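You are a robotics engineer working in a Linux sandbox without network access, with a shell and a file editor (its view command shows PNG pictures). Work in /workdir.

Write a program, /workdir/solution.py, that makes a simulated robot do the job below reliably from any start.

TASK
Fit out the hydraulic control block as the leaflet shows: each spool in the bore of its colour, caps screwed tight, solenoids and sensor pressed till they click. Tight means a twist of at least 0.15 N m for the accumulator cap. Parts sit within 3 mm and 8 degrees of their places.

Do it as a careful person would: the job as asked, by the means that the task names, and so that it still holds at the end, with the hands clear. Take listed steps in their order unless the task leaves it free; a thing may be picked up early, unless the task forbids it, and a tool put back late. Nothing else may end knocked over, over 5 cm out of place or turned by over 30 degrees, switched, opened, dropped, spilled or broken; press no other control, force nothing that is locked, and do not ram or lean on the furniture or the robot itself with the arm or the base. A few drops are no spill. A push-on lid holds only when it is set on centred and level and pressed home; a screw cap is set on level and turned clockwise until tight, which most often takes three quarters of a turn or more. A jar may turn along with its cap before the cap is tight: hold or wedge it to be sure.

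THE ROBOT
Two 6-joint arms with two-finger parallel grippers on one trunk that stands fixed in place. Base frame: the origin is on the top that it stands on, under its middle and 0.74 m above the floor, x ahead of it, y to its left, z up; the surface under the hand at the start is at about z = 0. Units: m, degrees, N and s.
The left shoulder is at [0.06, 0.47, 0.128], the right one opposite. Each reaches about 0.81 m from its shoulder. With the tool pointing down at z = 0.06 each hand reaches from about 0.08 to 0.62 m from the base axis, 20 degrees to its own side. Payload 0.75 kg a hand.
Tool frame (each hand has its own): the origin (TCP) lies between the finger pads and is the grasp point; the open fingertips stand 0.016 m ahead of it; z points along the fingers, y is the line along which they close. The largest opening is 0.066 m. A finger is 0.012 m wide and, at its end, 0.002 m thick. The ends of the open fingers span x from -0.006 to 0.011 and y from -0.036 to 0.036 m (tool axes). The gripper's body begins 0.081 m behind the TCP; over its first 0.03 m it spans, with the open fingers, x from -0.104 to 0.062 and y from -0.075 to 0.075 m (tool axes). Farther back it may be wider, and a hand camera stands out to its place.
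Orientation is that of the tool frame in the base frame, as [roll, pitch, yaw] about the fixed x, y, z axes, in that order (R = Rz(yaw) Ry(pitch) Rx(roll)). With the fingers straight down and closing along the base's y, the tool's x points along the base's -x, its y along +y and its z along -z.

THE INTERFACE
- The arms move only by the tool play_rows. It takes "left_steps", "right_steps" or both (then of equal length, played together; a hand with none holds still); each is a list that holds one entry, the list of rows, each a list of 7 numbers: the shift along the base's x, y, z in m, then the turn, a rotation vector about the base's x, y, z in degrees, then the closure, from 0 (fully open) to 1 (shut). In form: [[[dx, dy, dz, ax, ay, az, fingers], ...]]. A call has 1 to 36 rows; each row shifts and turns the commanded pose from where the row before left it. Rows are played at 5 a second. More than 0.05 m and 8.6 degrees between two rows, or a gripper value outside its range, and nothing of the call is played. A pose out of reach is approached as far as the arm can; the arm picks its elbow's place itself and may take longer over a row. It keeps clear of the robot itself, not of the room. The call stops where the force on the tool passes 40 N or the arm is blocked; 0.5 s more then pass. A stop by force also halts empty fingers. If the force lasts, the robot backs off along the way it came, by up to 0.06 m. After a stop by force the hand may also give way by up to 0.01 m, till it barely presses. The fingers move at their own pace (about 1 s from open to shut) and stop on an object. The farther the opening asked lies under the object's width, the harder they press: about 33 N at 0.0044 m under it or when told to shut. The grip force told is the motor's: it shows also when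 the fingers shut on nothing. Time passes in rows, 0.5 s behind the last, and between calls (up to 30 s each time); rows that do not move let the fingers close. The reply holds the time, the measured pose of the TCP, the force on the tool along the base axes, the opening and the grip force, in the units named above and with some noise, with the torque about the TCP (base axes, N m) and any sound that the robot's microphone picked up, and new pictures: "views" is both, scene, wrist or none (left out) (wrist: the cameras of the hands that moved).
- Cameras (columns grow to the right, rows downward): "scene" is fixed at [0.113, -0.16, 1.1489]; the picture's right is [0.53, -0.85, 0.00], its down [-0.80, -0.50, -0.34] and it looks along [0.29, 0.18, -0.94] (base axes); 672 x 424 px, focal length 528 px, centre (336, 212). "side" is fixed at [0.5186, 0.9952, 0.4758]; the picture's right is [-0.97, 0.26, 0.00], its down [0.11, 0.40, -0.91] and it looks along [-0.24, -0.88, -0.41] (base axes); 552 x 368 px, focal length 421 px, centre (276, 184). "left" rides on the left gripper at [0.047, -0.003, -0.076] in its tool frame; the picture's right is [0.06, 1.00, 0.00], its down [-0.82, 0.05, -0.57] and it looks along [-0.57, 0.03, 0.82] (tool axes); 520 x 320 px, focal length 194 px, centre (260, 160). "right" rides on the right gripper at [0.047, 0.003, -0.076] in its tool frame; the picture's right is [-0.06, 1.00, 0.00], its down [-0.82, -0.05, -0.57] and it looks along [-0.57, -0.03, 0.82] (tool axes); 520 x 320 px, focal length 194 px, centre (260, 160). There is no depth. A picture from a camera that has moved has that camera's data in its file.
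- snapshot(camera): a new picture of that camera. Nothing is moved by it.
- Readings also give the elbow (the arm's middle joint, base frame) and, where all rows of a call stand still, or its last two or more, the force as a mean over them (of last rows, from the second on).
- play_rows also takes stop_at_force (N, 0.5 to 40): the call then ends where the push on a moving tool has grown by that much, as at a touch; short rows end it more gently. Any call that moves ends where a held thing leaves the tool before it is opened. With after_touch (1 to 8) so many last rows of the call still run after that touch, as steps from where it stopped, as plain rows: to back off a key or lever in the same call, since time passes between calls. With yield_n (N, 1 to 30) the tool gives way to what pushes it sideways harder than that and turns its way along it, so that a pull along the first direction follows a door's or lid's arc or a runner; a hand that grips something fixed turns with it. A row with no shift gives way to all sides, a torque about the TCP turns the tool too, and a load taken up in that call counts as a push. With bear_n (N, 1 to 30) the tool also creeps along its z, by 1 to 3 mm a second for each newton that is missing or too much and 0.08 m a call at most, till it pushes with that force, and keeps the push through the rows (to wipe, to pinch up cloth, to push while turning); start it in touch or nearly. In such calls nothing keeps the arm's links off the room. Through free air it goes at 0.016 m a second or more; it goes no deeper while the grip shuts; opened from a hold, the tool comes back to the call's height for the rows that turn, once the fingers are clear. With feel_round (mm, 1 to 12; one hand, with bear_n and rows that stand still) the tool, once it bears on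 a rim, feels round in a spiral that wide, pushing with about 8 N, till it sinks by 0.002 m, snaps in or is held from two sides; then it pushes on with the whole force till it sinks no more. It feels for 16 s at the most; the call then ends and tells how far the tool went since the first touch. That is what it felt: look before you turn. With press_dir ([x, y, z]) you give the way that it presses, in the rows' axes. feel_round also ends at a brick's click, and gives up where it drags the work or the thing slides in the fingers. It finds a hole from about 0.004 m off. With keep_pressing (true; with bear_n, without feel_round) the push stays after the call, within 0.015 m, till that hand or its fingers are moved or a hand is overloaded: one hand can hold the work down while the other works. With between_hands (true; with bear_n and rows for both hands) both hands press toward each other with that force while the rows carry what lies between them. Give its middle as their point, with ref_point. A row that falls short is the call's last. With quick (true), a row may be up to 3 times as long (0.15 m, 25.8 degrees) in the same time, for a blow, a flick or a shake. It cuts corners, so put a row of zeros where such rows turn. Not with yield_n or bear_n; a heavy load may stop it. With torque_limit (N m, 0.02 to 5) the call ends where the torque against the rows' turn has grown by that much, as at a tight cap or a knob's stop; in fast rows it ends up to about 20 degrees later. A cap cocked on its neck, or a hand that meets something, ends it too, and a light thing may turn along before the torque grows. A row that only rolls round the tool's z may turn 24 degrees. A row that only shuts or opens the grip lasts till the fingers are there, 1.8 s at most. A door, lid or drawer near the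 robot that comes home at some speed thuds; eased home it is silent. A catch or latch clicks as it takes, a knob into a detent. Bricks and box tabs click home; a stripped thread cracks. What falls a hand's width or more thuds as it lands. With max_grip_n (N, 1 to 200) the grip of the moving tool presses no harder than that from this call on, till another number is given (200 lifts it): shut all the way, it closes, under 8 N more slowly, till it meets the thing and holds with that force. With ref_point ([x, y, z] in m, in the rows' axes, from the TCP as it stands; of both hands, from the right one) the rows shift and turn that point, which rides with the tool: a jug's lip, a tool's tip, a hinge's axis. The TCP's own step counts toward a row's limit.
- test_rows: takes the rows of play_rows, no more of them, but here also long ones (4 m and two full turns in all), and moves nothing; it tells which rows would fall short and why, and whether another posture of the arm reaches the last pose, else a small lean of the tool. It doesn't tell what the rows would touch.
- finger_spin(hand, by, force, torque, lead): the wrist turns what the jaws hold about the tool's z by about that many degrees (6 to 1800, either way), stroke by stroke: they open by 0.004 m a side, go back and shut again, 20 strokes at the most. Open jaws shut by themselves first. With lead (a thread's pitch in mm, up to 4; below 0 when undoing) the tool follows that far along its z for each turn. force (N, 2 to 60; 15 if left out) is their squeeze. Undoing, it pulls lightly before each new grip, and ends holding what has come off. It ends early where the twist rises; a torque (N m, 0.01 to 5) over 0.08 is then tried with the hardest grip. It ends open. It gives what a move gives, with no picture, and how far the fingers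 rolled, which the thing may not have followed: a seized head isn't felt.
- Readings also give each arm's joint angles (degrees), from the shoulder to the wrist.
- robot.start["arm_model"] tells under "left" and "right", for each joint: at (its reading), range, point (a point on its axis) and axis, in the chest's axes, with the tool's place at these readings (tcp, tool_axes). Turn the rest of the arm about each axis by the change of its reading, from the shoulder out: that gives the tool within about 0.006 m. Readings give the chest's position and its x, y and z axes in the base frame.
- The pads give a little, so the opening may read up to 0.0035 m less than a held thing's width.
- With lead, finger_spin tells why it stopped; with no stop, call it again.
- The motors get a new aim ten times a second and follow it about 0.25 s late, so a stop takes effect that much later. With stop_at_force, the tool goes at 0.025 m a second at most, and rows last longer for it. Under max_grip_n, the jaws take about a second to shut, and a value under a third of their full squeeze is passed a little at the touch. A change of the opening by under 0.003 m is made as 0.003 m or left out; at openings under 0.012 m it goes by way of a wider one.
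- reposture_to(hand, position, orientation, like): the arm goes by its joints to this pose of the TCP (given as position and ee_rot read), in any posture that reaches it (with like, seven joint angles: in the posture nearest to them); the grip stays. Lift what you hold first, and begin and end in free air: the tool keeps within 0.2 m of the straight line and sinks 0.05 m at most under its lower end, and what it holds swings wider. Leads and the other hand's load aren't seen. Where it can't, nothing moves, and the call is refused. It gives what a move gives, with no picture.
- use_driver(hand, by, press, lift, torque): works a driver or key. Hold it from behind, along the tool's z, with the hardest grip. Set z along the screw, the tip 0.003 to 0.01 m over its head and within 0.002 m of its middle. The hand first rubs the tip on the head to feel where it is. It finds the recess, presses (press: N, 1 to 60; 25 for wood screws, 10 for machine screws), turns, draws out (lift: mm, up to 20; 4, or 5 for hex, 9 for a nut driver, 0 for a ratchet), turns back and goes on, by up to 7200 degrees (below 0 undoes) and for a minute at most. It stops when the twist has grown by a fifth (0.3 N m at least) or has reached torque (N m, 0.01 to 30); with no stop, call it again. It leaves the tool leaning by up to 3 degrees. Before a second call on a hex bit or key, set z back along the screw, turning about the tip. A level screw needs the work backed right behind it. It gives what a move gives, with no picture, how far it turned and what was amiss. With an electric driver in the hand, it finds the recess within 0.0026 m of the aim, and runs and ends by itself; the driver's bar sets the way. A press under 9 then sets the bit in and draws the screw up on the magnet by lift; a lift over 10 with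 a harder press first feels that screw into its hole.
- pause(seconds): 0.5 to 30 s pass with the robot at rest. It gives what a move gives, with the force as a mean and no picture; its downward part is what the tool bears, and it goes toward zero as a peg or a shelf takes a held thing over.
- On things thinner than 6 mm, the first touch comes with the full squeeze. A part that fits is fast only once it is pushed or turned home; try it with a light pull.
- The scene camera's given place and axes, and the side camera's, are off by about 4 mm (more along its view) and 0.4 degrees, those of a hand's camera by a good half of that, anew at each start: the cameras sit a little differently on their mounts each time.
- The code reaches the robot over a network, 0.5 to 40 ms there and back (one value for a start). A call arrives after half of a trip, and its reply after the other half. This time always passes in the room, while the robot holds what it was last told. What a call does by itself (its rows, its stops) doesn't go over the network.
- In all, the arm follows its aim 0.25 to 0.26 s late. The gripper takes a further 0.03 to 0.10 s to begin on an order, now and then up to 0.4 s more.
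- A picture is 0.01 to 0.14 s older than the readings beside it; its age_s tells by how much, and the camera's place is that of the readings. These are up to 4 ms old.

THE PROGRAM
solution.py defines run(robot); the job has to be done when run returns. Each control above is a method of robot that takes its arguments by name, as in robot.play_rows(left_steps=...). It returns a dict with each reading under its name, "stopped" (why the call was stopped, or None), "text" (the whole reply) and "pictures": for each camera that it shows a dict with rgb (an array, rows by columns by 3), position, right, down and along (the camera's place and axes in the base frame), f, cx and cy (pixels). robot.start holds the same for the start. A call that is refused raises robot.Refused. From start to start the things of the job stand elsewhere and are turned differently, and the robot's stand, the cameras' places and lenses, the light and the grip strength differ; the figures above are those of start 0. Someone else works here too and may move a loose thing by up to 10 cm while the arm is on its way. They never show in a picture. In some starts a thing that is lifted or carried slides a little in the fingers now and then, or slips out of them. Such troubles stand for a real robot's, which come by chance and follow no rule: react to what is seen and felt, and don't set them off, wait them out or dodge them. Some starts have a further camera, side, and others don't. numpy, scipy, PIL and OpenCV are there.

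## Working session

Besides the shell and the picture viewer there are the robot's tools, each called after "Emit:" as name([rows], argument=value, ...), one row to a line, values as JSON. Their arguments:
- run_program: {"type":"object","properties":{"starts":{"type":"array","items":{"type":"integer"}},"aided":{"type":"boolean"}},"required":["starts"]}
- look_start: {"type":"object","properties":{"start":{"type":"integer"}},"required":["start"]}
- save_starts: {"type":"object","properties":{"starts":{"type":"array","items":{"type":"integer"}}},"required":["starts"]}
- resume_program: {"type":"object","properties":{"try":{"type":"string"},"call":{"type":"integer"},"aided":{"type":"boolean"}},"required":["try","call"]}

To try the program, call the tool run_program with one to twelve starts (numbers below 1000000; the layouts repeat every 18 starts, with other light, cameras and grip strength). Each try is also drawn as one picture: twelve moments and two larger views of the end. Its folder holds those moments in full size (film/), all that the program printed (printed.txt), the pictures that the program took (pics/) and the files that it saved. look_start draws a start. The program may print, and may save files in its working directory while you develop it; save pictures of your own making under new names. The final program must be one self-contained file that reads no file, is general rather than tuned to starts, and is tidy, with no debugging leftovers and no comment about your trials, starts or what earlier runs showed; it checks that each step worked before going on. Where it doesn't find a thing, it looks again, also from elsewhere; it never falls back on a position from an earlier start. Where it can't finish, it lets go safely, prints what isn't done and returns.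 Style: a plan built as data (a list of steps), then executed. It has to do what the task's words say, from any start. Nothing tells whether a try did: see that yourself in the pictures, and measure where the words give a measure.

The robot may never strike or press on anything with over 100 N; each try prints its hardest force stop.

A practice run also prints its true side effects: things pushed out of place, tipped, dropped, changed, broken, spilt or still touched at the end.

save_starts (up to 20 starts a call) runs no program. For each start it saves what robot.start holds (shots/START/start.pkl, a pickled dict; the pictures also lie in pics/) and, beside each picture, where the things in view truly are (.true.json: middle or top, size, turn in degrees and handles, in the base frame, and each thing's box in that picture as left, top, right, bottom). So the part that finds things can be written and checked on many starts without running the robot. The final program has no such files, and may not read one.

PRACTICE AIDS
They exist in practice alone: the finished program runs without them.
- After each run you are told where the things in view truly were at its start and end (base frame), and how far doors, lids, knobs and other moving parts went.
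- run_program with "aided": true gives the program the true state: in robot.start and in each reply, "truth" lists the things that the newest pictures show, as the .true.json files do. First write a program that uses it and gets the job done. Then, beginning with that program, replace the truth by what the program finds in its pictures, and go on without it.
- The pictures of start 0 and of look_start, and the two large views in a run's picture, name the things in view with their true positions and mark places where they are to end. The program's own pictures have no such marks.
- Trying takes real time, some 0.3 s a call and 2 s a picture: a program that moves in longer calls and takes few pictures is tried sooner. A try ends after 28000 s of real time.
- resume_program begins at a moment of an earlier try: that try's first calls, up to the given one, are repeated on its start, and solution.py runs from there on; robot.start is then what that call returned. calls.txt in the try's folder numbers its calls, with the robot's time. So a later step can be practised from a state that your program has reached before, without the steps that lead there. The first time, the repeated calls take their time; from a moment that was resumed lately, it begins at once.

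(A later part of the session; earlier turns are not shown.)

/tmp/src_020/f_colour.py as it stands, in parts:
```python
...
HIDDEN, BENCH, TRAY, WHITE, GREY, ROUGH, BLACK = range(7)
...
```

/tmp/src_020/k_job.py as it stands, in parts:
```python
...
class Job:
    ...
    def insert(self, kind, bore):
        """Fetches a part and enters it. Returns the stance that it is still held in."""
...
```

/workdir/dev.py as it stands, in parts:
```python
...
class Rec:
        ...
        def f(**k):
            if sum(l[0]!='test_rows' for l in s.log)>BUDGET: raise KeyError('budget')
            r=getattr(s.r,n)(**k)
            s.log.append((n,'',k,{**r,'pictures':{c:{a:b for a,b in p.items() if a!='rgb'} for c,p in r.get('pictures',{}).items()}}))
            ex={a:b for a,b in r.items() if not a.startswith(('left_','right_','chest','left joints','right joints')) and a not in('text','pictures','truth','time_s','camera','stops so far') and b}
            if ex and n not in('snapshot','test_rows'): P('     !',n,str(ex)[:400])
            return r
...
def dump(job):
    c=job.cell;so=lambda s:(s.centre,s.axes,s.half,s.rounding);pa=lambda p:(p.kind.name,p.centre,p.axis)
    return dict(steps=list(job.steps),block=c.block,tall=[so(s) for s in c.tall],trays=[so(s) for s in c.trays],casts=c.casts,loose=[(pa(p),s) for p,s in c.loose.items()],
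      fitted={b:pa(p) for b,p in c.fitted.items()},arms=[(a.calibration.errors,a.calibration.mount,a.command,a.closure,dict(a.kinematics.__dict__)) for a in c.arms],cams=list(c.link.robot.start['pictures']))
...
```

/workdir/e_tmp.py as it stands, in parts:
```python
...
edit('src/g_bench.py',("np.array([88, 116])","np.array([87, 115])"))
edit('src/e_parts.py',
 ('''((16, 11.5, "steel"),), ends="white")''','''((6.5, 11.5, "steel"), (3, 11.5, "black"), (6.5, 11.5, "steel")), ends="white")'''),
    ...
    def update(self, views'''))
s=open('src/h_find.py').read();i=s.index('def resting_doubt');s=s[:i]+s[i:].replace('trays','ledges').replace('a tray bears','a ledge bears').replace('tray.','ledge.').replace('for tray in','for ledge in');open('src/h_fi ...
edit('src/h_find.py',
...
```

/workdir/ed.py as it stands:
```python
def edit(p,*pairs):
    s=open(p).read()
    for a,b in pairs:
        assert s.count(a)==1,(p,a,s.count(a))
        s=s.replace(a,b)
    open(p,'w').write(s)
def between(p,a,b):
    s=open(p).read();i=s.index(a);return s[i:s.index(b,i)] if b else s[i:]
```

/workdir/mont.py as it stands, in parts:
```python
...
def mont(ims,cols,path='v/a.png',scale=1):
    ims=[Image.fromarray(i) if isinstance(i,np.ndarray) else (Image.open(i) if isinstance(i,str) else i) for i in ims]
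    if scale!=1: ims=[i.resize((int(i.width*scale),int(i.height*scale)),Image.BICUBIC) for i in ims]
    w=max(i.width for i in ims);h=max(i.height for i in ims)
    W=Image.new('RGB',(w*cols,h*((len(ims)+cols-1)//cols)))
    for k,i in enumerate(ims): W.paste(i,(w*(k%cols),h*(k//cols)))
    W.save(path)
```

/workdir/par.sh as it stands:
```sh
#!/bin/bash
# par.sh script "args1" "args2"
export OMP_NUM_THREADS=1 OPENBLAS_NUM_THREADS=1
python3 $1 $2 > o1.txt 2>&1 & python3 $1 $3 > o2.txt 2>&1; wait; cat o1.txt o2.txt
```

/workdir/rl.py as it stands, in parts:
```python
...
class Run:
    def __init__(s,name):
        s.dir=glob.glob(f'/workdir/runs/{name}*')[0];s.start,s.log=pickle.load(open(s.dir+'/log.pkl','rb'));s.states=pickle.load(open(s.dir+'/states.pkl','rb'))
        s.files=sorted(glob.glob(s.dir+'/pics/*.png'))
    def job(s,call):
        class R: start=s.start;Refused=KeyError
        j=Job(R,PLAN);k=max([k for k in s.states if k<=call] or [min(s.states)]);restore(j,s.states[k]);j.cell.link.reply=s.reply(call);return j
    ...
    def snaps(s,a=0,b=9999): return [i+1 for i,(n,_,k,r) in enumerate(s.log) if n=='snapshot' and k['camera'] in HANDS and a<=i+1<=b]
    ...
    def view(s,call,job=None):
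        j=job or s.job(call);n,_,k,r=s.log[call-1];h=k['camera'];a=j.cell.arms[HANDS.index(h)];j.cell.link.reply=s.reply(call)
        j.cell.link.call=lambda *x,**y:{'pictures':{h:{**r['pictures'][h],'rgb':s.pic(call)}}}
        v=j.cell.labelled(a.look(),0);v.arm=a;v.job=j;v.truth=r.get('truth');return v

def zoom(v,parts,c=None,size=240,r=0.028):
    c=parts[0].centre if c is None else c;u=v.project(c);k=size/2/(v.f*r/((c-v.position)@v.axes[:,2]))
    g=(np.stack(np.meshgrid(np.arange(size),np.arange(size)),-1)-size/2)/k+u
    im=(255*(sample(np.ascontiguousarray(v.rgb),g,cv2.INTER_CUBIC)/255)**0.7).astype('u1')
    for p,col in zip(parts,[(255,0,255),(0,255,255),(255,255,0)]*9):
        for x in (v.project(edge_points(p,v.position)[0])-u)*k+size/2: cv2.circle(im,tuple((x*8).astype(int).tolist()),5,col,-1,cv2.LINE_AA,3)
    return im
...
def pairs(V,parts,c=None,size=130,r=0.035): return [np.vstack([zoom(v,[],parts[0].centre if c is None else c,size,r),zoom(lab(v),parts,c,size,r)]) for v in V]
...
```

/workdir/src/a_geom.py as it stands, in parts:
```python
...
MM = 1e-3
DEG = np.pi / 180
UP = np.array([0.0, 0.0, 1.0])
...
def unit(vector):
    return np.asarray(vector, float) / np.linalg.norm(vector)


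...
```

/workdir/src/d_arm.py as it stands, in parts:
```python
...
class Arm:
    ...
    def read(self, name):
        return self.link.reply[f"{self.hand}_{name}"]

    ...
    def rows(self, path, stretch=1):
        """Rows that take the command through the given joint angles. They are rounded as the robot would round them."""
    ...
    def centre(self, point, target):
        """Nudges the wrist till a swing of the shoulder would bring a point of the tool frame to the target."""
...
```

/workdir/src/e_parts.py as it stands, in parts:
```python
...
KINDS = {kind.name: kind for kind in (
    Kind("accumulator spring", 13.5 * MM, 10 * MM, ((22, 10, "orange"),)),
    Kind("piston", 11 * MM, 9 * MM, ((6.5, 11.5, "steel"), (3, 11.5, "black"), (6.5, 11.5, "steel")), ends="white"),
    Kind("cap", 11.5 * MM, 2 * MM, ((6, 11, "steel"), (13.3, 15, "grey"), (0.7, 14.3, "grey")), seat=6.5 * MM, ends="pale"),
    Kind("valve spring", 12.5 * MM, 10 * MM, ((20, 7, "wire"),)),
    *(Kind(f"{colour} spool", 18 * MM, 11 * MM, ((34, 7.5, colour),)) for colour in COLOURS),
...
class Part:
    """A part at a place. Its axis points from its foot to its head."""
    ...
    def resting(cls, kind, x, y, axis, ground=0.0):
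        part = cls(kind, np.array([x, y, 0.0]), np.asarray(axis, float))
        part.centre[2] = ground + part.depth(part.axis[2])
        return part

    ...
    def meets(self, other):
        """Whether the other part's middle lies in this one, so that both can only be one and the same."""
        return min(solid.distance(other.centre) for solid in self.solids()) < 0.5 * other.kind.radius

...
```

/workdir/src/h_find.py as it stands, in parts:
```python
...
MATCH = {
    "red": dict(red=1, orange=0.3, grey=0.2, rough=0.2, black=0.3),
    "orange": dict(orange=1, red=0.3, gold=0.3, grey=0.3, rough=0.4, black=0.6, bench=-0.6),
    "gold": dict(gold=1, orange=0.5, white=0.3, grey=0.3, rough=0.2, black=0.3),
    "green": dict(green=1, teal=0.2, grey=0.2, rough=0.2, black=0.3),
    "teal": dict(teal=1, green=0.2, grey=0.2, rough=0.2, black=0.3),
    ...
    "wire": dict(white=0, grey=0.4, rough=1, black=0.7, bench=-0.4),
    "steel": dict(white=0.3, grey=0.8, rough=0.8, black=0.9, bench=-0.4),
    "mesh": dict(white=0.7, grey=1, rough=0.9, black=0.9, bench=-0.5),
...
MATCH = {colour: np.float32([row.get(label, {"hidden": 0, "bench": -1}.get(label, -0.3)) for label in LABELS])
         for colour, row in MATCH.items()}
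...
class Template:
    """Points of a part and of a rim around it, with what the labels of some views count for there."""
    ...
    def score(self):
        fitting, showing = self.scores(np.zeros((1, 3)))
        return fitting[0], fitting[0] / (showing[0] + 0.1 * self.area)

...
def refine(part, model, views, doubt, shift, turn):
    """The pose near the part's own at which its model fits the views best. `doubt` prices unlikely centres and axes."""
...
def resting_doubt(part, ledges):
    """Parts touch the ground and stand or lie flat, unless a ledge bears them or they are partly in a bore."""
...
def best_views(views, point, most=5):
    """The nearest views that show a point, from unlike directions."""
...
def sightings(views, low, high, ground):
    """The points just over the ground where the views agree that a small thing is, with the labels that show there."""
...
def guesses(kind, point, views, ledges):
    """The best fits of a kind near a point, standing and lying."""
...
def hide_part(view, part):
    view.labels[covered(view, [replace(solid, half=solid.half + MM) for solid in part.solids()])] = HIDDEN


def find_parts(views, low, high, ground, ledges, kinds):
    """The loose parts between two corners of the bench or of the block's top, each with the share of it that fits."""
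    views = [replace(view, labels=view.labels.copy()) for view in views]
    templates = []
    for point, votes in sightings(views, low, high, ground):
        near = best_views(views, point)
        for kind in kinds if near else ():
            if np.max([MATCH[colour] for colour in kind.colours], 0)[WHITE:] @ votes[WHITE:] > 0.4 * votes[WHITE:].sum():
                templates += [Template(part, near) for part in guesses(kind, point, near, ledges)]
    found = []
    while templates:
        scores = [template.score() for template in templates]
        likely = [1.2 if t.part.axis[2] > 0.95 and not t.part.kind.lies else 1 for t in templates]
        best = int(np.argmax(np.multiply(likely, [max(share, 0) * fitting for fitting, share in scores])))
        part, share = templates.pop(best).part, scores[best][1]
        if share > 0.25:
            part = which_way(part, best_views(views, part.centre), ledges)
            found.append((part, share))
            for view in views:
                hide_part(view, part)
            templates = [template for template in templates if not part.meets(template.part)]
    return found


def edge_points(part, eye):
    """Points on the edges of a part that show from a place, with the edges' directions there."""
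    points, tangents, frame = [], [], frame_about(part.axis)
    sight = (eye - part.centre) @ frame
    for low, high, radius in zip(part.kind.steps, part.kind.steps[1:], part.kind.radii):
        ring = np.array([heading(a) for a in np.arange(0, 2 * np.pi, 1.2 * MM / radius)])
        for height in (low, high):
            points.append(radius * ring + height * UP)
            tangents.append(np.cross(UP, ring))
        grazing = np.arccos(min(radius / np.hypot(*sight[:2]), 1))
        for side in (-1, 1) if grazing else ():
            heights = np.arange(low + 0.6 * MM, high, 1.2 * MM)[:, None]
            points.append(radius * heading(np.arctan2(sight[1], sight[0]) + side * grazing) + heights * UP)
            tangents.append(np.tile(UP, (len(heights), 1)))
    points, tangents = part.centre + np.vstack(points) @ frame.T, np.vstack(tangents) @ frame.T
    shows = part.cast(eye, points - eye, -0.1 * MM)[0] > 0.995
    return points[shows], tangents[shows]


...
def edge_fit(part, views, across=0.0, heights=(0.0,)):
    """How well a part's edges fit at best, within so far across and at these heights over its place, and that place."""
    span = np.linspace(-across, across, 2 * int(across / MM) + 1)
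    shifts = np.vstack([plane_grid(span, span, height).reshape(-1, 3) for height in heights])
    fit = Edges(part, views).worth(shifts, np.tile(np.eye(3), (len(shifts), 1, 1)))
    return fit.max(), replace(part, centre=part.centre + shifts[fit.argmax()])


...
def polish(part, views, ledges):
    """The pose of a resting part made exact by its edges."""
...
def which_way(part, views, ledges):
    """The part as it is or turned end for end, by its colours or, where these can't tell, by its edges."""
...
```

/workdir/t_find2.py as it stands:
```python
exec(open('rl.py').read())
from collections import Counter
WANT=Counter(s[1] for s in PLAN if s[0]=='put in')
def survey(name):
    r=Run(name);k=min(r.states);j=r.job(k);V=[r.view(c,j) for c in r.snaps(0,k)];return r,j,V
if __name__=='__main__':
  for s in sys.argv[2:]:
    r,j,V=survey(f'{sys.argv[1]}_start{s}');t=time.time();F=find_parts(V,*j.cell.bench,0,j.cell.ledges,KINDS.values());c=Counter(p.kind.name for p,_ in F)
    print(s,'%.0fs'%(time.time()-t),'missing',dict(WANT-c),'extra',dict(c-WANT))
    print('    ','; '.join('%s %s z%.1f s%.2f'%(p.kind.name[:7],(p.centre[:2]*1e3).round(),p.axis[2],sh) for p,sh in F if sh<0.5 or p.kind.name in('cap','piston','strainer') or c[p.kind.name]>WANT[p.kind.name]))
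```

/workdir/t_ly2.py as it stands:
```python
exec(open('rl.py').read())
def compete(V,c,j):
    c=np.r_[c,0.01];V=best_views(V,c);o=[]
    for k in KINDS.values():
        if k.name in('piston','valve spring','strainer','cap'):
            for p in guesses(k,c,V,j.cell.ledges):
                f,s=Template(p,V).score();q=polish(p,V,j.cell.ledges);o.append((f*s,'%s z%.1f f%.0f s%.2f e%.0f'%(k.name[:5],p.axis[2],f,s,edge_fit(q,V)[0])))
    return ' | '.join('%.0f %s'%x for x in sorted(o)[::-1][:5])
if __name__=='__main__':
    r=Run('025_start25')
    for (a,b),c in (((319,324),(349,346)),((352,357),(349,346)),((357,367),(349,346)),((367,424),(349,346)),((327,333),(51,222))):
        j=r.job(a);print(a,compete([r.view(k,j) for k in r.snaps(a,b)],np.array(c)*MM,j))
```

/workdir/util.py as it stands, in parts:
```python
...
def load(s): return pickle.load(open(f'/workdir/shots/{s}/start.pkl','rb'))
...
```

```bash
cd /workdir && cat > t_close.py <<'EOF'
"""re-run the close looks of a run; print those that differ"""
exec(open('rl.py').read())
import re
for s in sys.argv[2:]:
    r=Run(f'{sys.argv[1]}_start{s}');L=open(r.dir+'/out.txt').read().splitlines();n=0;low=[]
    for l0,l1 in zip(L,L[1:]):
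        m=re.match(r"\s*(\d+)   plan \('(\w+)', '([\w ]+)', array\((\[.*?\])\)",l0);f=re.match(r"\s*(\d+)    found (.*)",l1)
        if not(m and f): continue
        a,b=int(m[1]),int(f[1]);c=np.array(eval(m[4]))*MM;S=r.snaps(a+1,b)
        if len(S)!=2 or c[2]>0.05: continue
        j=r.job(a);V=[r.view(k,j) for k in S]
        for p in j.cell.loose:
            if np.abs(p.centre-c)[:2].max()>0.035 and any(p.kind.name+' ' in x for x in [p.kind.name+' ']):
                for v in V: hide_part(v,p)
        F=find_parts(V,c[:2]-.045,c[:2]+.045,0,j.cell.ledges,KINDS.values());n+=1
        old=[(x[1],np.array([float(t) for t in x[2].split()]),float(x[3]),float(x[4])) for x in re.finditer(r"([a-z][a-z ]+) \[([-\d. ]+)\] z([-\d.]+) s([\d.]+)",f[2])]
        o=min(old,key=lambda o:np.linalg.norm(o[1]-c*1e3),default=None);p=min(F,key=lambda f:np.linalg.norm(f[0].centre-c),default=None)
        if o and p and p[0].kind.name==o[0] and abs(p[0].axis[2]-o[2])<0.3 and np.linalg.norm(p[0].centre*1e3-o[1])<3:
            if p[1]<0.5 or o[0]=='piston': low.append('%s %.2f>%.2f'%(o[0][:4],o[3],p[1]))
            continue
        print(s,a,'old',o,'new',p and (p[0].kind.name,(p[0].centre*1e3).round(),p[0].axis[2].round(2),round(p[1],2)))
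    print(s,n,'looks',low,flush=True)
EOF
time ./par.sh t_close.py "025 18 19 20 21 22 23" "025 24 25 26 30 32 35"
```

```text
18 232 old ('piston', array([250., 510.,   8.]), 1.0, 0.47) new ('piston', array([250., 512.,  10.]), np.float64(0.01), np.float64(0.52))
18 25 looks ['pist 0.49>0.47']
19 23 looks ['pist 0.57>0.55', 'pist 0.57>0.54']
20 23 looks ['pist 0.67>0.66', 'pist 0.53>0.50']
21 126 old None new None
21 26 looks ['pist 0.62>0.61', 'pist 0.62>0.62']
22 124 old None new None
22 24 looks ['pist 0.64>0.62', 'pist 0.74>0.73']
23 18 looks ['pist 0.64>0.63', 'pist 0.74>0.72', 'sole 0.42>0.44']
24 192 old ('piston', array([571.,   4.,   8.]), 1.0, 0.4) new ('piston', array([569.,   4.,  11.]), np.float64(0.01), np.float64(0.44))
24 25 looks ['pist 0.74>0.73']
25 352 old ('valve spring', array([351., 350.,  10.]), 1.0, 0.41) new ('piston', array([348., 346.,  11.]), np.float64(-0.0), np.float64(0.48))
25 6 looks ['pist 0.55>0.56', 'pist 0.39>0.53', 'pist 0.56>0.53']
26 641 old ('gold spool', array([536.,  42.,  15.]), 1.0, 0.87) new ('gold spool', array([534.,  38.,  17.]), np.float64(1.0), np.float64(0.84))
26 30 looks ['pist 0.65>0.63', 'pist 0.70>0.69', 'pist 0.72>0.70', 'sole 0.49>0.48']
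30 124 old None new None
30 233 old ('piston', array([220., -59.,   8.]), 1.0, 0.53) new ('piston', array([220., -59.,  11.]), np.float64(0.01), np.float64(0.66))
30 25 looks ['pist 0.68>0.67', 'pist 0.62>0.59', 'sole 0.48>0.46']
32 124 old None new None
32 216 old ('piston', array([79., 76.,  9.]), 1.0, 0.46) new ('piston', array([80., 77., 10.]), np.float64(0.0), np.float64(0.49))
32 31 looks ['pist 0.62>0.60', 'pist 0.73>0.71', 'sole 0.49>0.49']
35 176 old ('piston', array([177., 278.,   9.]), 1.0, 0.49) new ('piston', array([178., 279.,  11.]), np.float64(0.01), np.float64(0.54))
35 773 old ('strainer', array([ 224., -183.,   17.]), 1.0, 0.69) new ('strainer', array([ 224., -183.,   17.]), np.float64(-1.0), np.float64(0.7))
35 25 looks ['pist 0.69>0.68']
real	1m31.338s
user	2m44.042s
sys	0m10.223s
```

```bash
cd /workdir && cat > t_riv.py <<'EOF'
"""dataset of rival fits at close looks"""
exec(open('rl.py').read())
import re
D=[]
for name in sys.argv[2:]:
    r=Run(name);L=open(r.dir+'/out.txt').read().splitlines()
    for l0,l1 in zip(L,L[1:]):
        m=re.match(r"\s*(\d+)   plan \('(\w+)', '([\w ]+)', array\((\[.*?\])\)",l0);f=re.match(r"\s*(\d+)    found (.*)",l1)
        if not(m and f) or m[3] not in('piston','cap','strainer','valve spring'): continue
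        a,b=int(m[1]),int(f[1]);c=np.array(eval(m[4]))*MM;S=r.snaps(a+1,b)
        if len(S)!=2 or c[2]>0.05: continue
        j=r.job(a);V=[r.view(k,j) for k in S]
        T=[t for v in V for t in v.truth or [] if 'centre' in t and np.hypot(*(t['centre']-c)[:2])<0.016]
        for p in j.cell.loose:
            if np.abs(p.centre-c)[:2].max()>0.035:
                for v in V: hide_part(v,p)
        pts=[p for p,_ in sightings(V,c[:2]-.02,c[:2]+.02,0)];rows=[]
        for pt in pts[:2]:
          near=best_views(V,pt)
          for k in ('piston','cap','strainer','valve spring') if near else ():
            for p in guesses(KINDS[k],pt,near,j.cell.ledges):
                fi,s=Template(p,near).score();t=time.time();q=polish(p,near,j.cell.ledges);e=edge_fit(q,near)[0];t=time.time()-t
                rows.append((k,p.axis[2],fi,s,e,edge_fit(p,near,2*MM)[0],t))
        D.append((name,a,(T[0]['name'],T[0].get('tilt')) if T else None,rows))
pickle.dump(D,open(sys.argv[1],'wb'))
EOF
A=$(ls runs | grep -E "^02[45]_start" | awk 'NR%2==0' | tr '\n' ' '); B=$(ls runs | grep -E "^02[45]_start" | awk 'NR%2==1' | tr '\n' ' '); time ./par.sh t_riv.py "/tmp/d1.pkl $A" "/tmp/d2.pkl $B"
cat > /tmp/an.py <<'EOF'
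import pickle,numpy as np
D=pickle.load(open('/tmp/d1.pkl','rb'))+pickle.load(open('/tmp/d2.pkl','rb'))
print(len(D),'time',np.mean([r[6] for d in D for r in d[3]]))
def ok(t,r): return r[0] in t[0] and (abs(r[1])>0.7)==(t[1]<45 or t[1]>135)
def val(r): return r[2]*max(r[3],0)*(1.2 if r[1]>0.95 else 1)
for nm,fn in (('plain',val),('e1',lambda r:val(r)*r[4]),('e2',lambda r:val(r)*r[4]**2),('q1',lambda r:val(r)*r[5]),('q2',lambda r:val(r)*r[5]**2)):
    M=[]
    for n,a,t,R in D:
        if t and t[1] is not None and any(ok(t,r) for r in R):
            w=[fn(r) for r in R if not ok(t,r)];M.append((max(fn(r) for r in R if ok(t,r))/max(w+[1e-9]),n[4:],a,t[0][-6:],t[1]))
    M.sort();print(nm,len(M),[(round(float(m[0]),2),*m[1:]) for m in M[:7]])
print('no right one',[(n,a,t) for n,a,t,R in D if t and t[1] is not None and not any(ok(t,r) for r in R)])
print('no truth',[(n[4:],a,[(r[0][:4],round(val(r)),round(r[4])) for r in sorted(R,key=val)[-1:]]) for n,a,t,R in D if not t and R])
EOF
python3 /tmp/an.py
```

```text
231 time 0.13523725349212362
plain 181 [(0.9, 'start24', 192, 'piston', 0), (0.9, 'start35', 176, 'piston', 0), (0.91, 'start32', 216, 'piston', 0), (0.98, 'start12', 197, 'piston', 0), (0.99, 'start30', 233, 'piston', 0), (0.99, 'start18', 232, 'piston', 0), (1.0, 'start10', 171, 'piston', 0)]
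e1 181 [(1.42, 'start9', 910, 'rainer', 0), (1.64, 'start0', 506, 'spring', 0), (1.69, 'start10', 467, 'spring', 0), (1.71, 'start30', 233, 'piston', 0), (1.75, 'start10', 492, 'spring', 0), (1.98, 'start24', 192, 'piston', 0), (2.02, 'start0', 832, 'rainer', 0)]
e2 181 [(1.63, 'start9', 910, 'rainer', 0), (2.14, 'start10', 467, 'spring', 0), (2.35, 'start0', 832, 'rainer', 0), (2.42, 'start0', 506, 'spring', 0), (2.65, 'start10', 492, 'spring', 0), (2.95, 'start30', 233, 'piston', 0), (3.01, 'start20', 563, 'spring', 0)]
q1 181 [(1.32, 'start9', 910, 'rainer', 0), (1.55, 'start0', 506, 'spring', 0), (1.59, 'start10', 492, 'spring', 0), (1.66, 'start13', 454, 'spring', 0), (1.68, 'start10', 467, 'spring', 0), (1.69, 'start30', 233, 'piston', 0), (1.76, 'start25', 352, 'piston', 90)]
q2 181 [(1.42, 'start9', 910, 'rainer', 0), (1.94, 'start25', 352, 'piston', 90), (1.97, 'start13', 454, 'spring', 0), (2.13, 'start10', 467, 'spring', 0), (2.17, 'start0', 506, 'spring', 0), (2.2, 'start10', 492, 'spring', 0), (2.27, 'start25', 172, 'piston', 26)]
no right one []
no truth [('start10', 223, [('cap', 678, 43)]), ('start10', 290, [('cap', 567, 42)]), ('start12', 239, [('cap', 689, 41)]), ('start12', 305, [('cap', 566, 43)]), ('start14', 268, [('cap', 671, 29)]), ('start14', 349, [('cap', 646, 39)]), ('start16', 260, [('cap', 566, 42)]), ('start16', 328, [('cap', 625, 35)]), ('start2', 250, [('cap', 650, 42)]), ('start9', 259, [('cap', 621, 39)]), ('start9', 326, [('cap', 354, 54)]), ('start19', 260, [('cap', 631, 43)]), ('start19', 322, [('cap', 711, 40)]), ('start21', 290, [('cap', 570, 38)]), ('start21', 351, [('cap', 521, 38)]), ('start23', 219, [('cap', 501, 46)]), ('start23', 276, [('cap', 701, 36)]), ('start30', 257, [('cap', 754, 41)]), ('start30', 322, [('cap', 697, 39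)]), ('start35', 227, [('cap', 607, 36)]), ('start35', 238, [('cap', 522, 40)]), ('start35', 297, [('cap', 629, 40)]), ('start0', 248, [('cap', 547, 34)]), ('start0', 260, [('cap', 557, 34)]), ('start0', 332, [('cap', 720, 39)]), ('start0', 343, [('cap', 449, 24)]), ('start0', 366, [('cap', 454, 23)]), ('start11', 223, [('cap', 509, 32)]), ('start11', 301, [('cap', 532, 44)]), ('start13', 244, [('cap', 668, 39)]), ('start13', 310, [('cap', 589, 39)]), ('start15', 220, [('cap', 413, 24)]), ('start15', 286, [('cap', 675, 37)]), ('start17', 315, [('cap', 690, 42)]), ('start17', 384, [('cap', 637, 43)]), ('start8', 261, [('cap', 593, 38)]), ('start8', 330, [('cap', 660, 39)]), ('start18', 277, [('cap', 535, 48)]), ('start18', 336, [('cap', 580, 40)]), ('start18', 362, [('cap', 566, 39)]), ('start20', 249, [('cap', 614, 44)]), ('start20', 410, [('cap', 739, 39)]), ('start22', 236, [('cap', 422, 21)]), ('start22', 304, [('cap', 440, 51)]), ('start24', 233, [('cap', 672, 40)]), ('start24', 317, [('cap', 594, 46)]), ('start26', 259, [('cap', 652, 33)]), ('start26', 338, [('cap', 806, 38)]), ('start32', 274, [('cap', 643, 32)]), ('start32', 356, [('cap', 563, 36)])]
real	2m46.632s
user	5m3.200s
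sys	0m13.200s
```

```bash
cd /workdir && cat > /tmp/e1.py <<'EOF'
import sys;sys.path.insert(0,'/workdir')
from ed import *
p='src/h_find.py'
old=between(p,'def find_parts(','def edge_points(')
new='''def find_parts(views, low, high, ground, ledges, kinds):
    """The loose parts between two corners of the bench or of the block's top, each with the share of it that fits.

    Rival fits at one place are weighed by their colours and by their edges, and standing is likelier than lying."""
    views = [replace(view, labels=view.labels.copy()) for view in views]
    weights = {}
    for point, votes in sightings(views, low, high, ground):
        near = best_views(views, point)
        for kind in kinds if near else ():
            if np.max([MATCH[colour] for colour in kind.colours], 0)[WHITE:] @ votes[WHITE:] > 0.4 * votes[WHITE:].sum():
                for part in guesses(kind, point, near, ledges):
                    likely = 1.2 if part.axis[2] > 0.95 and not kind.lies else 1
                    weights[Template(part, near)] = likely * edge_fit(part, near, 2 * MM)[0]
    found = []
    while weights:
        scores = {template: template.score() for template in weights}
        best = max(weights, key=lambda template: weights[template] * scores[template][0] * max(scores[template][1], 0))
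        del weights[best]
        if scores[best][1] > 0.25:
            part = which_way(best.part, best_views(views, best.part.centre), ledges)
            found.append((part, scores[best][1]))
            for view in views:
                hide_part(view, part)
            weights = {template: weight for template, weight in weights.items() if not part.meets(template.part)}
    return found


'''
edit(p,(old,new))
EOF
python3 /tmp/e1.py; time ./par.sh t_close.py "025 18 19 20 21 22 23" "025 24 25 26 30 32 35"; time ./par.sh t_find2.py "025 18 19 20 21 22 23" "025 24 25 26 30 32 35"
```

```text
18 25 looks ['pist 0.49>0.47', 'pist 0.47>0.44']
19 23 looks ['pist 0.57>0.55', 'pist 0.57>0.54']
20 23 looks ['pist 0.67>0.66', 'pist 0.53>0.50']
21 126 old None new None
21 26 looks ['pist 0.62>0.61', 'pist 0.62>0.62']
22 124 old None new None
22 24 looks ['pist 0.64>0.62', 'pist 0.74>0.73']
23 18 looks ['pist 0.64>0.63', 'pist 0.74>0.72', 'sole 0.42>0.44']
24 25 looks ['pist 0.74>0.73', 'pist 0.40>0.37']
25 352 old ('valve spring', array([351., 350.,  10.]), 1.0, 0.41) new ('piston', array([348., 346.,  11.]), np.float64(-0.0), np.float64(0.48))
25 6 looks ['pist 0.55>0.56', 'pist 0.39>0.53', 'pist 0.56>0.53']
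26 641 old ('gold spool', array([536.,  42.,  15.]), 1.0, 0.87) new ('gold spool', array([534.,  38.,  17.]), np.float64(1.0), np.float64(0.84))
26 30 looks ['pist 0.65>0.63', 'pist 0.70>0.69', 'pist 0.72>0.70', 'sole 0.49>0.48']
30 124 old None new None
30 25 looks ['pist 0.68>0.67', 'pist 0.62>0.59', 'pist 0.53>0.52', 'sole 0.48>0.46']
32 124 old None new None
32 31 looks ['pist 0.62>0.60', 'pist 0.46>0.43', 'pist 0.73>0.71', 'sole 0.49>0.49']
35 773 old ('strainer', array([ 224., -183.,   17.]), 1.0, 0.69) new ('strainer', array([ 224., -183.,   17.]), np.float64(-1.0), np.float64(0.7))
35 25 looks ['pist 0.49>0.47', 'pist 0.69>0.68']
18 57s missing {} extra {'valve spring': 6}
     cap [513.  16.] z1.0 s0.72; straine [ 469. -400.] z1.0 s0.64; piston [138. 285.] z1.0 s0.69; piston [250. 510.] z1.0 s0.68; cap [ 521. -221.] z1.0 s0.64; valve s [269. 143.] z1.0 s0.84; valve s [190. 186.] z1.0 s0.83; valve s [430. 516.] z1.0 s0.84; valve s [617. 271.] z1.0 s0.82; valve s [ 432. -207.] z0.8 s0.41; valve s [ 432. -266.] z0.9 s0.33; valve s [292. 220.] z-0.1 s0.37; valve s [ 315. -205.] z0.8 s0.32; valve s [ 450. -347.] z0.9 s0.28; valve s [575. -84.] z0.0 s0.26
19 46s missing {} extra {'cap': 1, 'strainer': 1}
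     cap [ 282. -104.] z1.0 s0.70; cap [ 508. -121.] z1.0 s0.76; straine [ 520. -255.] z1.0 s0.69; piston [147. 269.] z1.0 s0.70; piston [348. 139.] z1.0 s0.66; cap [ 61. 346.] z1.0 s0.59; straine [  4. 602.] z0.0 s0.32
20 44s missing {} extra {'cap': 1, 'strainer': 1}
     cap [ 122. -343.] z1.0 s0.85; cap [ 460. -280.] z1.0 s0.68; piston [147. -15.] z1.0 s0.69; piston [345.  99.] z1.0 s0.69; solenoi [ 355. -471.] z0.0 s0.48; straine [ 413. -206.] z1.0 s0.57; cap [ 568. -497.] z-0.0 s0.61; straine [537. 306.] z-0.0 s0.36
21 44s missing {} extra {}
     cap [226.  57.] z1.0 s0.68; cap [206. -27.] z1.0 s0.71; straine [507. 190.] z1.0 s0.73; piston [256. 435.] z1.0 s0.75; piston [193. 167.] z1.0 s0.72; solenoi [ 362. -323.] z-0.0 s0.44
22 47s missing {} extra {'cap': 1, 'strainer': 2}
     cap [ 373. -187.] z1.0 s0.73; cap [447.  17.] z1.0 s0.81; straine [ 180. -176.] z1.0 s0.68; piston [211.  28.] z1.0 s0.70; piston [386. 428.] z1.0 s0.70; cap [ 563. -485.] z-1.0 s0.55; straine [518. -82.] z1.0 s0.42; straine [ 562. -508.] z0.0 s0.35
23 44s missing {} extra {'valve spring': 2}
     cap [115. -27.] z1.0 s0.68; straine [ 443. -235.] z1.0 s0.69; solenoi [ 158. -170.] z0.0 s0.49; piston [177.  18.] z1.0 s0.69; piston [447. 143.] z1.0 s0.66; cap [ 503. -285.] z1.0 s0.68; valve s [154.  70.] z1.0 s0.88; solenoi [ 264. -373.] z0.2 s0.45; valve s [459. 294.] z1.0 s0.75; valve s [ 83. 173.] z1.0 s0.86; valve s [ 45. 301.] z1.0 s0.85; valve s [492.  90.] z0.0 s0.29; valve s [498.  58.] z-0.0 s0.37
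24 48s missing {} extra {'valve spring': 1}
     cap [ 155. -319.] z1.0 s0.64; straine [ 556. -317.] z1.0 s0.69; cap [ 242. -155.] z1.0 s0.63; piston [224. 173.] z1.0 s0.74; valve s [468. 413.] z1.0 s0.87; valve s [298. 429.] z1.0 s0.81; valve s [228. -30.] z1.0 s0.85; valve s [503. 336.] z1.0 s0.85; piston [571.   6.] z1.0 s0.48; valve s [607. -50.] z-0.0 s0.30
25 40s missing {} extra {'piston': 1, 'valve spring': 2}
     cap [333. 163.] z1.0 s0.73; piston [ 51. 222.] z1.0 s0.69; straine [77. 11.] z1.0 s0.65; piston [273. 284.] z1.0 s0.65; valve s [354. 500.] z1.0 s0.84; cap [366.  89.] z1.0 s0.68; valve s [ 95. 306.] z1.0 s0.82; solenoi [ 229. -306.] z-0.0 s0.46; valve s [125. 233.] z1.0 s0.81; valve s [262. 609.] z1.0 s0.86; valve s [ 281. -218.] z0.0 s0.29; valve s [ 297. -247.] z0.0 s0.26; piston [424. 153.] z0.0 s0.27
26 38s missing {} extra {'cap': 1}
     cap [ 245. -226.] z1.0 s0.66; cap [ 518. -186.] z1.0 s0.75; piston [266. -29.] z1.0 s0.76; straine [214.  69.] z1.0 s0.69; solenoi [ 260. -413.] z-0.0 s0.49; piston [482.  16.] z1.0 s0.65; cap [ 46. 357.] z1.0 s0.48
30 36s missing {} extra {'cap': 1, 'strainer': 1}
     cap [  97. -222.] z1.0 s0.77; straine [454. -68.] z1.0 s0.73; piston [125.  90.] z1.0 s0.68; piston [479. 301.] z1.0 s0.65; cap [ 479. -425.] z1.0 s0.76; cap [ 562. -490.] z-0.0 s0.56; straine [ 528. -239.] z-0.0 s0.30
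32 59s missing {} extra {'valve spring': 13}
     cap [ 385. -495.] z1.0 s0.67; cap [ 133. -299.] z1.0 s0.62; piston [80. 76.] z1.0 s0.69; straine [ 443. -152.] z1.0 s0.63; piston [465.  -1.] z1.0 s0.66; valve s [192. -36.] z1.0 s0.87; valve s [507. 227.] z1.0 s0.84; valve s [358. 402.] z1.0 s0.79; valve s [176. 348.] z0.0 s0.71; valve s [241. 346.] z0.0 s0.44; valve s [ 381. -248.] z0.3 s0.33; valve s [319. 264.] z1.0 s0.32; valve s [321. 204.] z-0.0 s0.34; valve s [259. 265.] z1.0 s0.29; valve s [318. 146.] z-0.3 s0.31; valve s [398. 347.] z1.0 s0.34; valve s [261. 146.] z-0.6 s0.28; valve s [319. 323.] z1.0 s0.25; valve s [238. 127.] z1.0 s0.27; valve s [ 260. -306.] z1.0 s0.27; valve s [ 381. -302.] z0.7 s0.27; valve s [384. 320.] z0.0 s0.25
35 50s missing {} extra {'strainer': 1, 'piston': 1}
     cap [ 160. -124.] z1.0 s0.77; cap [170. -38.] z1.0 s0.77; straine [ 224. -183.] z1.0 s0.69; piston [177. 277.] z1.0 s0.76; piston [559. 230.] z1.0 s0.58; straine [603. 199.] z-0.0 s0.32; piston [  24. -361.] z-0.0 s0.26
real	1m43.501s
user	3m2.364s
sys	0m10.906s

real	5m7.987s
user	9m50.860s
sys	0m2.777s
```

```bash
cd /workdir && cat > t_bel.py <<'EOF'
"""share and edge fit of true parts and ghosts"""
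exec(open('rl.py').read())
import re
D=[]
def truths(r,a,b): return [t for k in r.snaps(a,b) for t in r.log[k-1][3].get('truth') or [] if 'centre' in t]
def add(tag,name,a,F,V,T):
    for p,s in F:
        near=best_views(V,p.centre);t=min(T,key=lambda t:np.hypot(*(t['centre']-p.centre)[:2]));d=np.hypot(*(t['centre']-p.centre)[:2])
        D.append((tag,name,a,p.kind.name,(p.centre*1e3).round(),p.axis[2],s,edge_fit(p,near,2*MM)[0] if near else 0,t['name'] if d<0.016 else None))
for name in sys.argv[2:]:
    r=Run(name);L=open(r.dir+'/out.txt').read().splitlines()
    k=min(r.states);j=r.job(k);V=[r.view(c,j) for c in r.snaps(0,k)];add('survey',name,k,find_parts(V,*j.cell.bench,0,j.cell.ledges,KINDS.values()),V,truths(r,0,k))
    for l0,l1 in zip(L,L[1:]):
        m=re.match(r"\s*(\d+)   plan \('(\w+)', '([\w ]+)', array\((\[.*?\])\)",l0);f=re.match(r"\s*(\d+)    found (.*)",l1)
        if not(m and f): continue
        a,b=int(m[1]),int(f[1]);c=np.array(eval(m[4]))*MM;S=r.snaps(a+1,b)
        if len(S)!=2 or c[2]>0.05: continue
        j=r.job(a);V=[r.view(k,j) for k in S]
        for p in j.cell.loose:
            if np.abs(p.centre-c)[:2].max()>0.035:
                for v in V: hide_part(v,p)
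        add('close',name,a,find_parts(V,c[:2]-.045,c[:2]+.045,0,j.cell.ledges,KINDS.values()),V,truths(r,a,b))
pickle.dump(D,open(sys.argv[1],'wb'))
EOF
A=$(ls runs | grep -E "^025_start" | awk 'NR%2==0' | tr '\n' ' '); B=$(ls runs | grep -E "^025_start" | awk 'NR%2==1' | tr '\n' ' '); time ./par.sh t_bel.py "/tmp/b1.pkl $A" "/tmp/b2.pkl $B"
cat > /tmp/an.py <<'EOF'
import pickle,numpy as np
D=pickle.load(open('/tmp/b1.pkl','rb'))+pickle.load(open('/tmp/b2.pkl','rb'))
for tag in('survey','close'):
  for k in('accumulator spring','piston','cap','valve spring','spool','solenoid','strainer','sensor'):
    R=[d for d in D if d[0]==tag and d[3].endswith(k)]
    T=[d for d in R if d[8] and k in d[8]];G=[d for d in R if not(d[8] and k in d[8])]
    f=lambda X:' '.join('%.2f/%.0f'%(d[6],d[7]) for d in X)
    print(tag,k,len(T),'med',np.median([d[6:8] for d in T],0).round(2) if T else '','low share:',f(sorted(T,key=lambda d:d[6])[:4]),'low edge:',f(sorted(T,key=lambda d:d[7])[:4]),'\n      others',len(G),f(sorted(G,key=lambda d:-d[6]*d[7])[:30 if k in('cap','sensor') else 9]))
EOF
python3 /tmp/an.py
```

```text
survey accumulator spring 24 med [ 0.85 36.44] low share: 0.76/32 0.78/36 0.80/34 0.80/34 low edge: 0.83/31 0.76/32 0.83/33 0.86/33 
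      others 0 
survey piston 24 med [ 0.69 36.87] low share: 0.48/33 0.58/33 0.65/36 0.65/36 low edge: 0.48/33 0.58/33 0.69/33 0.68/34 
      others 2 0.27/0 0.26/0
survey cap 1 med [ 0.68 33.32] low share: 0.68/33 low edge: 0.68/33 
      others 28 0.73/52 0.85/44 0.77/45 0.68/50 0.77/44 0.66/50 0.70/46 0.68/47 0.71/43 0.73/41 0.77/39 0.64/46 0.68/43 0.62/46 0.75/38 0.76/37 0.67/41 0.76/36 0.63/43 0.68/40 0.72/37 0.81/32 0.64/41 0.56/27 0.55/15 0.59/5 0.61/0 0.48/0
survey valve spring 48 med [ 0.84 29.25] low share: 0.71/19 0.73/30 0.74/21 0.75/39 low edge: 0.71/19 0.74/21 0.84/23 0.82/23 
      others 24 0.41/28 0.33/35 0.44/25 0.32/21 0.33/20 0.32/21 0.37/17 0.27/23 0.31/20
survey spool 48 med [ 0.87 50.35] low share: 0.66/0 0.74/49 0.75/47 0.79/43 low edge: 0.66/0 0.86/38 0.82/41 0.88/43 
      others 0 
survey solenoid 38 med [ 0.58 41.24] low share: 0.44/46 0.45/41 0.46/39 0.48/40 low edge: 0.55/33 0.66/36 0.63/36 0.52/37 
      others 10 0.62/45 0.54/46 0.55/46 0.59/41 0.54/44 0.53/44 0.56/40 0.52/42 0.61/36
survey strainer 12 med [ 0.69 39.54] low share: 0.57/40 0.63/42 0.64/48 0.65/38 low edge: 0.69/35 0.73/37 0.65/38 0.69/38 
      others 6 0.35/18 0.32/0 0.30/0 0.32/0 0.36/0 0.42/0
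survey sensor 0 med  low share:  low edge:  
      others 12 0.81/42 0.82/40 0.82/39 0.77/41 0.78/41 0.79/38 0.78/37 0.78/37 0.77/36 0.78/35 0.74/34 0.69/35
close accumulator spring 25 med [ 0.87 44.37] low share: 0.83/49 0.84/43 0.84/45 0.85/41 low edge: 0.88/37 0.88/37 0.87/38 0.86/39 
      others 0 
close piston 29 med [ 0.6  39.89] low share: 0.37/37 0.43/44 0.44/44 0.47/51 low edge: 0.48/30 0.56/31 0.69/32 0.70/33 
      others 1 0.35/11
close cap 0 med  low share:  low edge:  
      others 24 0.72/51 0.75/46 0.84/41 0.71/48 0.77/43 0.75/44 0.86/38 0.84/39 0.81/40 0.70/46 0.82/39 0.79/40 0.77/40 0.81/36 0.74/40 0.73/39 0.75/38 0.77/36 0.70/40 0.71/38 0.80/33 0.73/36 0.73/35 0.77/32
close valve spring 47 med [ 0.88 35.86] low share: 0.76/38 0.79/35 0.79/35 0.80/32 low edge: 0.84/25 0.87/28 0.90/30 0.89/30 
      others 3 0.35/26 0.37/23 0.33/0
close spool 50 med [ 0.88 48.34] low share: 0.82/43 0.83/48 0.84/35 0.84/46 low edge: 0.84/35 0.88/38 0.89/41 0.88/43 
      others 0 
close solenoid 60 med [ 0.64 37.26] low share: 0.44/27 0.46/34 0.48/35 0.49/41 low edge: 0.44/27 0.64/29 0.61/29 0.58/30 
      others 12 0.75/39 0.71/35 0.55/45 0.63/39 0.67/36 0.65/37 0.69/34 0.58/39 0.59/39
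close strainer 11 med [ 0.71 43.93] low share: 0.68/48 0.69/46 0.70/41 0.70/41 low edge: 0.76/40 0.70/41 0.70/41 0.76/42 
      others 5 0.44/18 0.44/16 0.39/14 0.33/0 0.37/0
close sensor 0 med  low share:  low edge:  
      others 20 0.85/41 0.83/41 0.83/40 0.84/39 0.80/41 0.84/38 0.84/38 0.83/38 0.80/39 0.85/36 0.82/37 0.81/37 0.82/36 0.83/36 0.81/37 0.83/36 0.83/35 0.83/34 0.80/35 0.63/34
real	7m24.677s
user	13m37.981s
sys	0m3.179s
```

```bash
cd /workdir && cat > t_ly3.py <<'EOF'
exec(open('rl.py').read())
ims=[]
for s,a,c in ((24,192,(571,4)),(18,232,(250,510)),(32,216,(79,76)),(35,176,(177,278)),(30,233,(220,-59)),(20,0,None)):
    if c is None: continue
    r=Run(f'025_start{s}');j=r.job(a);V=[r.view(k,j) for k in r.snaps(a+1,a+12)[:2]];c=np.array(c)*MM
    F=find_parts(V,c-.03,c+.03,0,j.cell.ledges,KINDS.values());p=min(F,key=lambda f:np.linalg.norm(f[0].centre[:2]-c));print(p[0].kind.name,p[1])
    ims+=pairs(V,[p[0]],size=170,r=0.025)
mont(ims,6)
EOF
python3 t_ly3.py
```

```text
piston 0.3737730092009341
piston 0.44405017139523684
piston 0.42703718402913116
piston 0.44382595701395716
piston 0.5122135487649879
```

View /workdir/v/a.png

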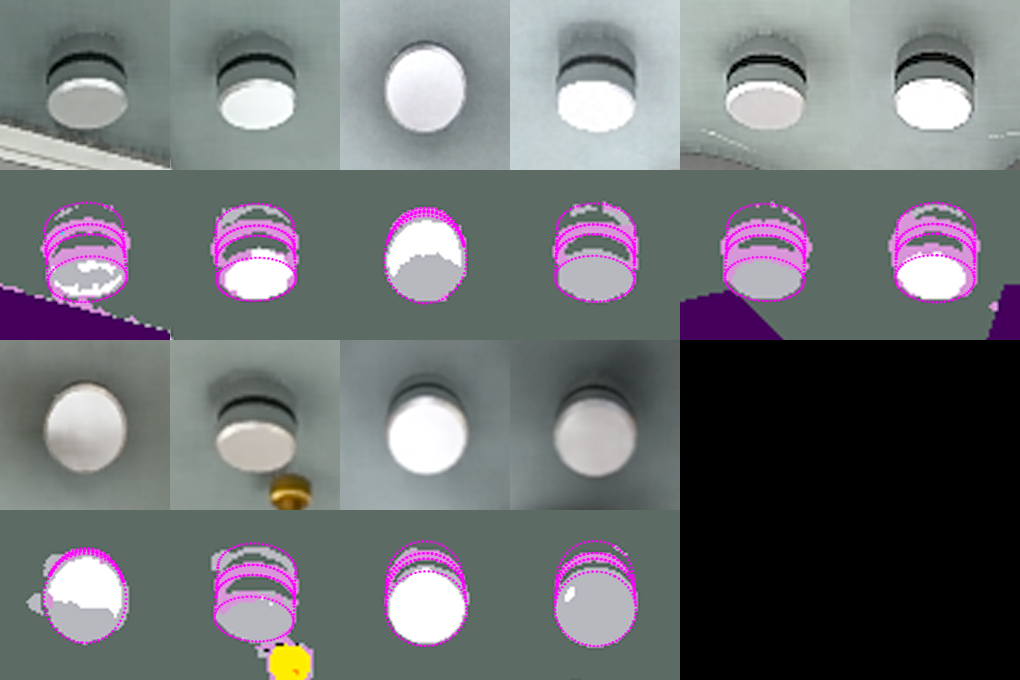

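```bash
cd /workdir && cat > /tmp/e1.py <<'EOF'
import sys;sys.path.insert(0,'/workdir')
from ed import *
edit('src/h_find.py',('''"steel": dict(white=0.3, grey=0.8, rough=0.8, black=0.9, bench=-0.4),''','''"steel": dict(white=0.3, grey=0.8, rough=0.8, black=0.9, bench=-0.2),
    "bright": dict(white=1, grey=0.8, rough=0.4),'''))
edit('src/e_parts.py',('(6.5, 11.5, "steel")), ends="white")','(6.5, 11.5, "steel")), ends="bright")'))
EOF
python3 /tmp/e1.py; python3 t_ly3.py; python3 t_ly2.py; time ./par.sh t_close.py "025 18 19 20 21 22 23" "025 24 25 26 30 32 35"
cat > t_str.py <<'EOF'
exec(open('rl.py').read())
ims=[]
for name in sorted(glob.glob('runs/02[45]_start*')):
    r=Run(name[5:]+'');L=open(name+'/out.txt').read().splitlines()
    import re
    r.dir=name;r.start,r.log=pickle.load(open(name+'/log.pkl','rb'));r.states=pickle.load(open(name+'/states.pkl','rb'));r.files=sorted(glob.glob(name+'/pics/*.png'))
    for l0,l1 in zip(L,L[1:]):
        m=re.match(r"\s*(\d+)   plan \('(\w+)', '([\w ]+)', array\((\[.*?\])\)",l0);f=re.match(r"\s*(\d+)    found (.*)",l1)
        if not(m and f) or m[3] not in sys.argv[1:]: continue
        a,b=int(m[1]),int(f[1]);c=np.array(eval(m[4]))*MM;S=r.snaps(a+1,b)
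        if len(S)!=2 or c[2]>0.05: continue
        j=r.job(a);V=[r.view(k,j) for k in S];k=KINDS[m[3]]
        ways=[refine(Part.resting(k,*c[:2],s*UP),Template,V,resting_doubt(Part.resting(k,*c[:2],UP),j.cell.ledges),3*MM,4*DEG) for s in(1,-1)]
        print(name[5:],a,['%.0f/%.0f'%(Template(w,V).score()[0],edge_fit(polish(w,V,j.cell.ledges),V)[0]) for w in ways],[round(float(unit(v.position-c)[2]),2) for v in V])
        if m[3]=='strainer' and len(ims)<24: ims+=[np.hstack([zoom(v,[],c,110,0.028) for v in V])]
if ims: mont(ims,4)
EOF
python3 t_str.py strainer
```

```text
piston 0.4472456849713442
piston 0.6047124582762894
piston 0.5014144280031837
piston 0.5847695757943622
piston 0.6414282146466779
319 121 pisto z-0.0 f229 s0.53 e47 | 51 valve z0.0 f129 s0.40 e28 | 47 valve z1.0 f114 s0.42 e25 | 25 strai z-1.0 f123 s0.20 e28
352 113 pisto z-0.0 f228 s0.50 e50 | 62 pisto z1.0 f188 s0.33 e20 | 54 valve z-0.0 f133 s0.41 e30 | 51 valve z1.0 f123 s0.42 e27 | 22 strai z-1.0 f119 s0.18 e22
357 78 pisto z0.0 f206 s0.38 e28 | 39 valve z0.0 f113 s0.34 e22 | 31 valve z1.0 f100 s0.31 e24
367 156 pisto z-0.0 f288 s0.54 e41 | 88 valve z0.0 f173 s0.51 e26 | 85 valve z1.0 f160 s0.53 e30 | 37 strai z-1.0 f157 s0.24 e19
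327 193 pisto z1.0 f335 s0.58 e50 | 154 pisto z0.0 f297 s0.52 e19 | 26 valve z-0.0 f95 s0.28 e29 | 12 strai z-0.0 f94 s0.12 e17
18 25 looks ['pist 0.49>0.60', 'pist 0.47>0.61']
19 23 looks ['pist 0.57>0.64', 'pist 0.57>0.59']
20 23 looks ['pist 0.67>0.69', 'pist 0.53>0.59']
21 126 old None new None
21 26 looks ['pist 0.62>0.65', 'pist 0.62>0.66']
22 124 old None new None
22 24 looks ['pist 0.64>0.66', 'pist 0.74>0.75']
23 631 old ('solenoid', array([ 265., -372.,   15.]), 0.06, 0.42) new ('solenoid', array([ 264., -373.,   18.]), np.float64(0.17), np.float64(0.48))
23 18 looks ['pist 0.64>0.66', 'pist 0.74>0.74']
24 25 looks ['pist 0.74>0.76', 'pist 0.40>0.44']
25 352 old ('valve spring', array([351., 350.,  10.]), 1.0, 0.41) new ('piston', array([350., 347.,  11.]), np.float64(0.0), np.float64(0.41))
25 6 looks ['pist 0.55>0.57', 'pist 0.39>0.56', 'pist 0.56>0.58']
26 641 old ('gold spool', array([536.,  42.,  15.]), 1.0, 0.87) new ('gold spool', array([534.,  38.,  17.]), np.float64(1.0), np.float64(0.84))
26 30 looks ['pist 0.65>0.68', 'pist 0.70>0.70', 'pist 0.72>0.74', 'sole 0.49>0.48']
30 124 old None new None
30 25 looks ['pist 0.68>0.70', 'pist 0.62>0.64', 'pist 0.53>0.63', 'sole 0.48>0.44']
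32 124 old None new None
32 31 looks ['pist 0.62>0.64', 'pist 0.46>0.51', 'pist 0.73>0.74', 'sole 0.49>0.50']
35 773 old ('strainer', array([ 224., -183.,   17.]), 1.0, 0.69) new ('strainer', array([ 224., -183.,   17.]), np.float64(-1.0), np.float64(0.7))
35 25 looks ['pist 0.49>0.61', 'pist 0.69>0.74']
024_start0 832 ['325/48', '278/46'] [0.99, 0.57]
024_start10 1202 ['488/42', '444/39'] [0.89, 0.57]
024_start11 943 ['525/41', '430/38'] [0.86, 0.56]
024_start12 852 ['517/45', '464/43'] [0.9, 0.57]
024_start13 952 ['527/41', '424/42'] [0.87, 0.58]
024_start13 969 ['281/45', '414/38'] [0.87, 0.86]
024_start13 1036 ['393/44', '360/37'] [0.87, 0.86]
024_start15 726 ['501/42', '450/37'] [0.9, 0.57]
024_start16 893 ['512/37', '458/32'] [0.9, 0.57]
024_start17 1170 ['551/33', '523/34'] [0.57, 0.57]
024_start2 826 ['413/46', '350/43'] [0.9, 0.57]
024_start8 1077 ['529/41', '505/39'] [0.87, 0.58]
024_start9 910 ['260/49', '200/46'] [0.99, 0.57]
025_start18 870 ['508/47', '441/43'] [0.89, 0.57]
025_start19 749 ['553/42', '475/37'] [0.89, 0.57]
025_start20 894 ['334/46', '297/46'] [0.98, 0.57]
025_start21 897 ['536/46', '465/40'] [0.9, 0.58]
025_start22 965 ['533/44', '478/43'] [0.89, 0.56]
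025_start24 825 ['469/48', '420/42'] [0.89, 0.57]
025_start26 927 ['516/41', '439/39'] [0.86, 0.58]
025_start30 796 ['375/51', '470/43'] [0.9, 0.9]
025_start30 813 ['103/24', '114/24'] [0.98, 0.57]
025_start32 1266 ['458/52', '412/49'] [0.98, 0.56]
025_start35 773 ['540/39', '500/41'] [0.57, 0.57]
real	1m57.036s
user	3m35.106s
sys	0m13.624s
```

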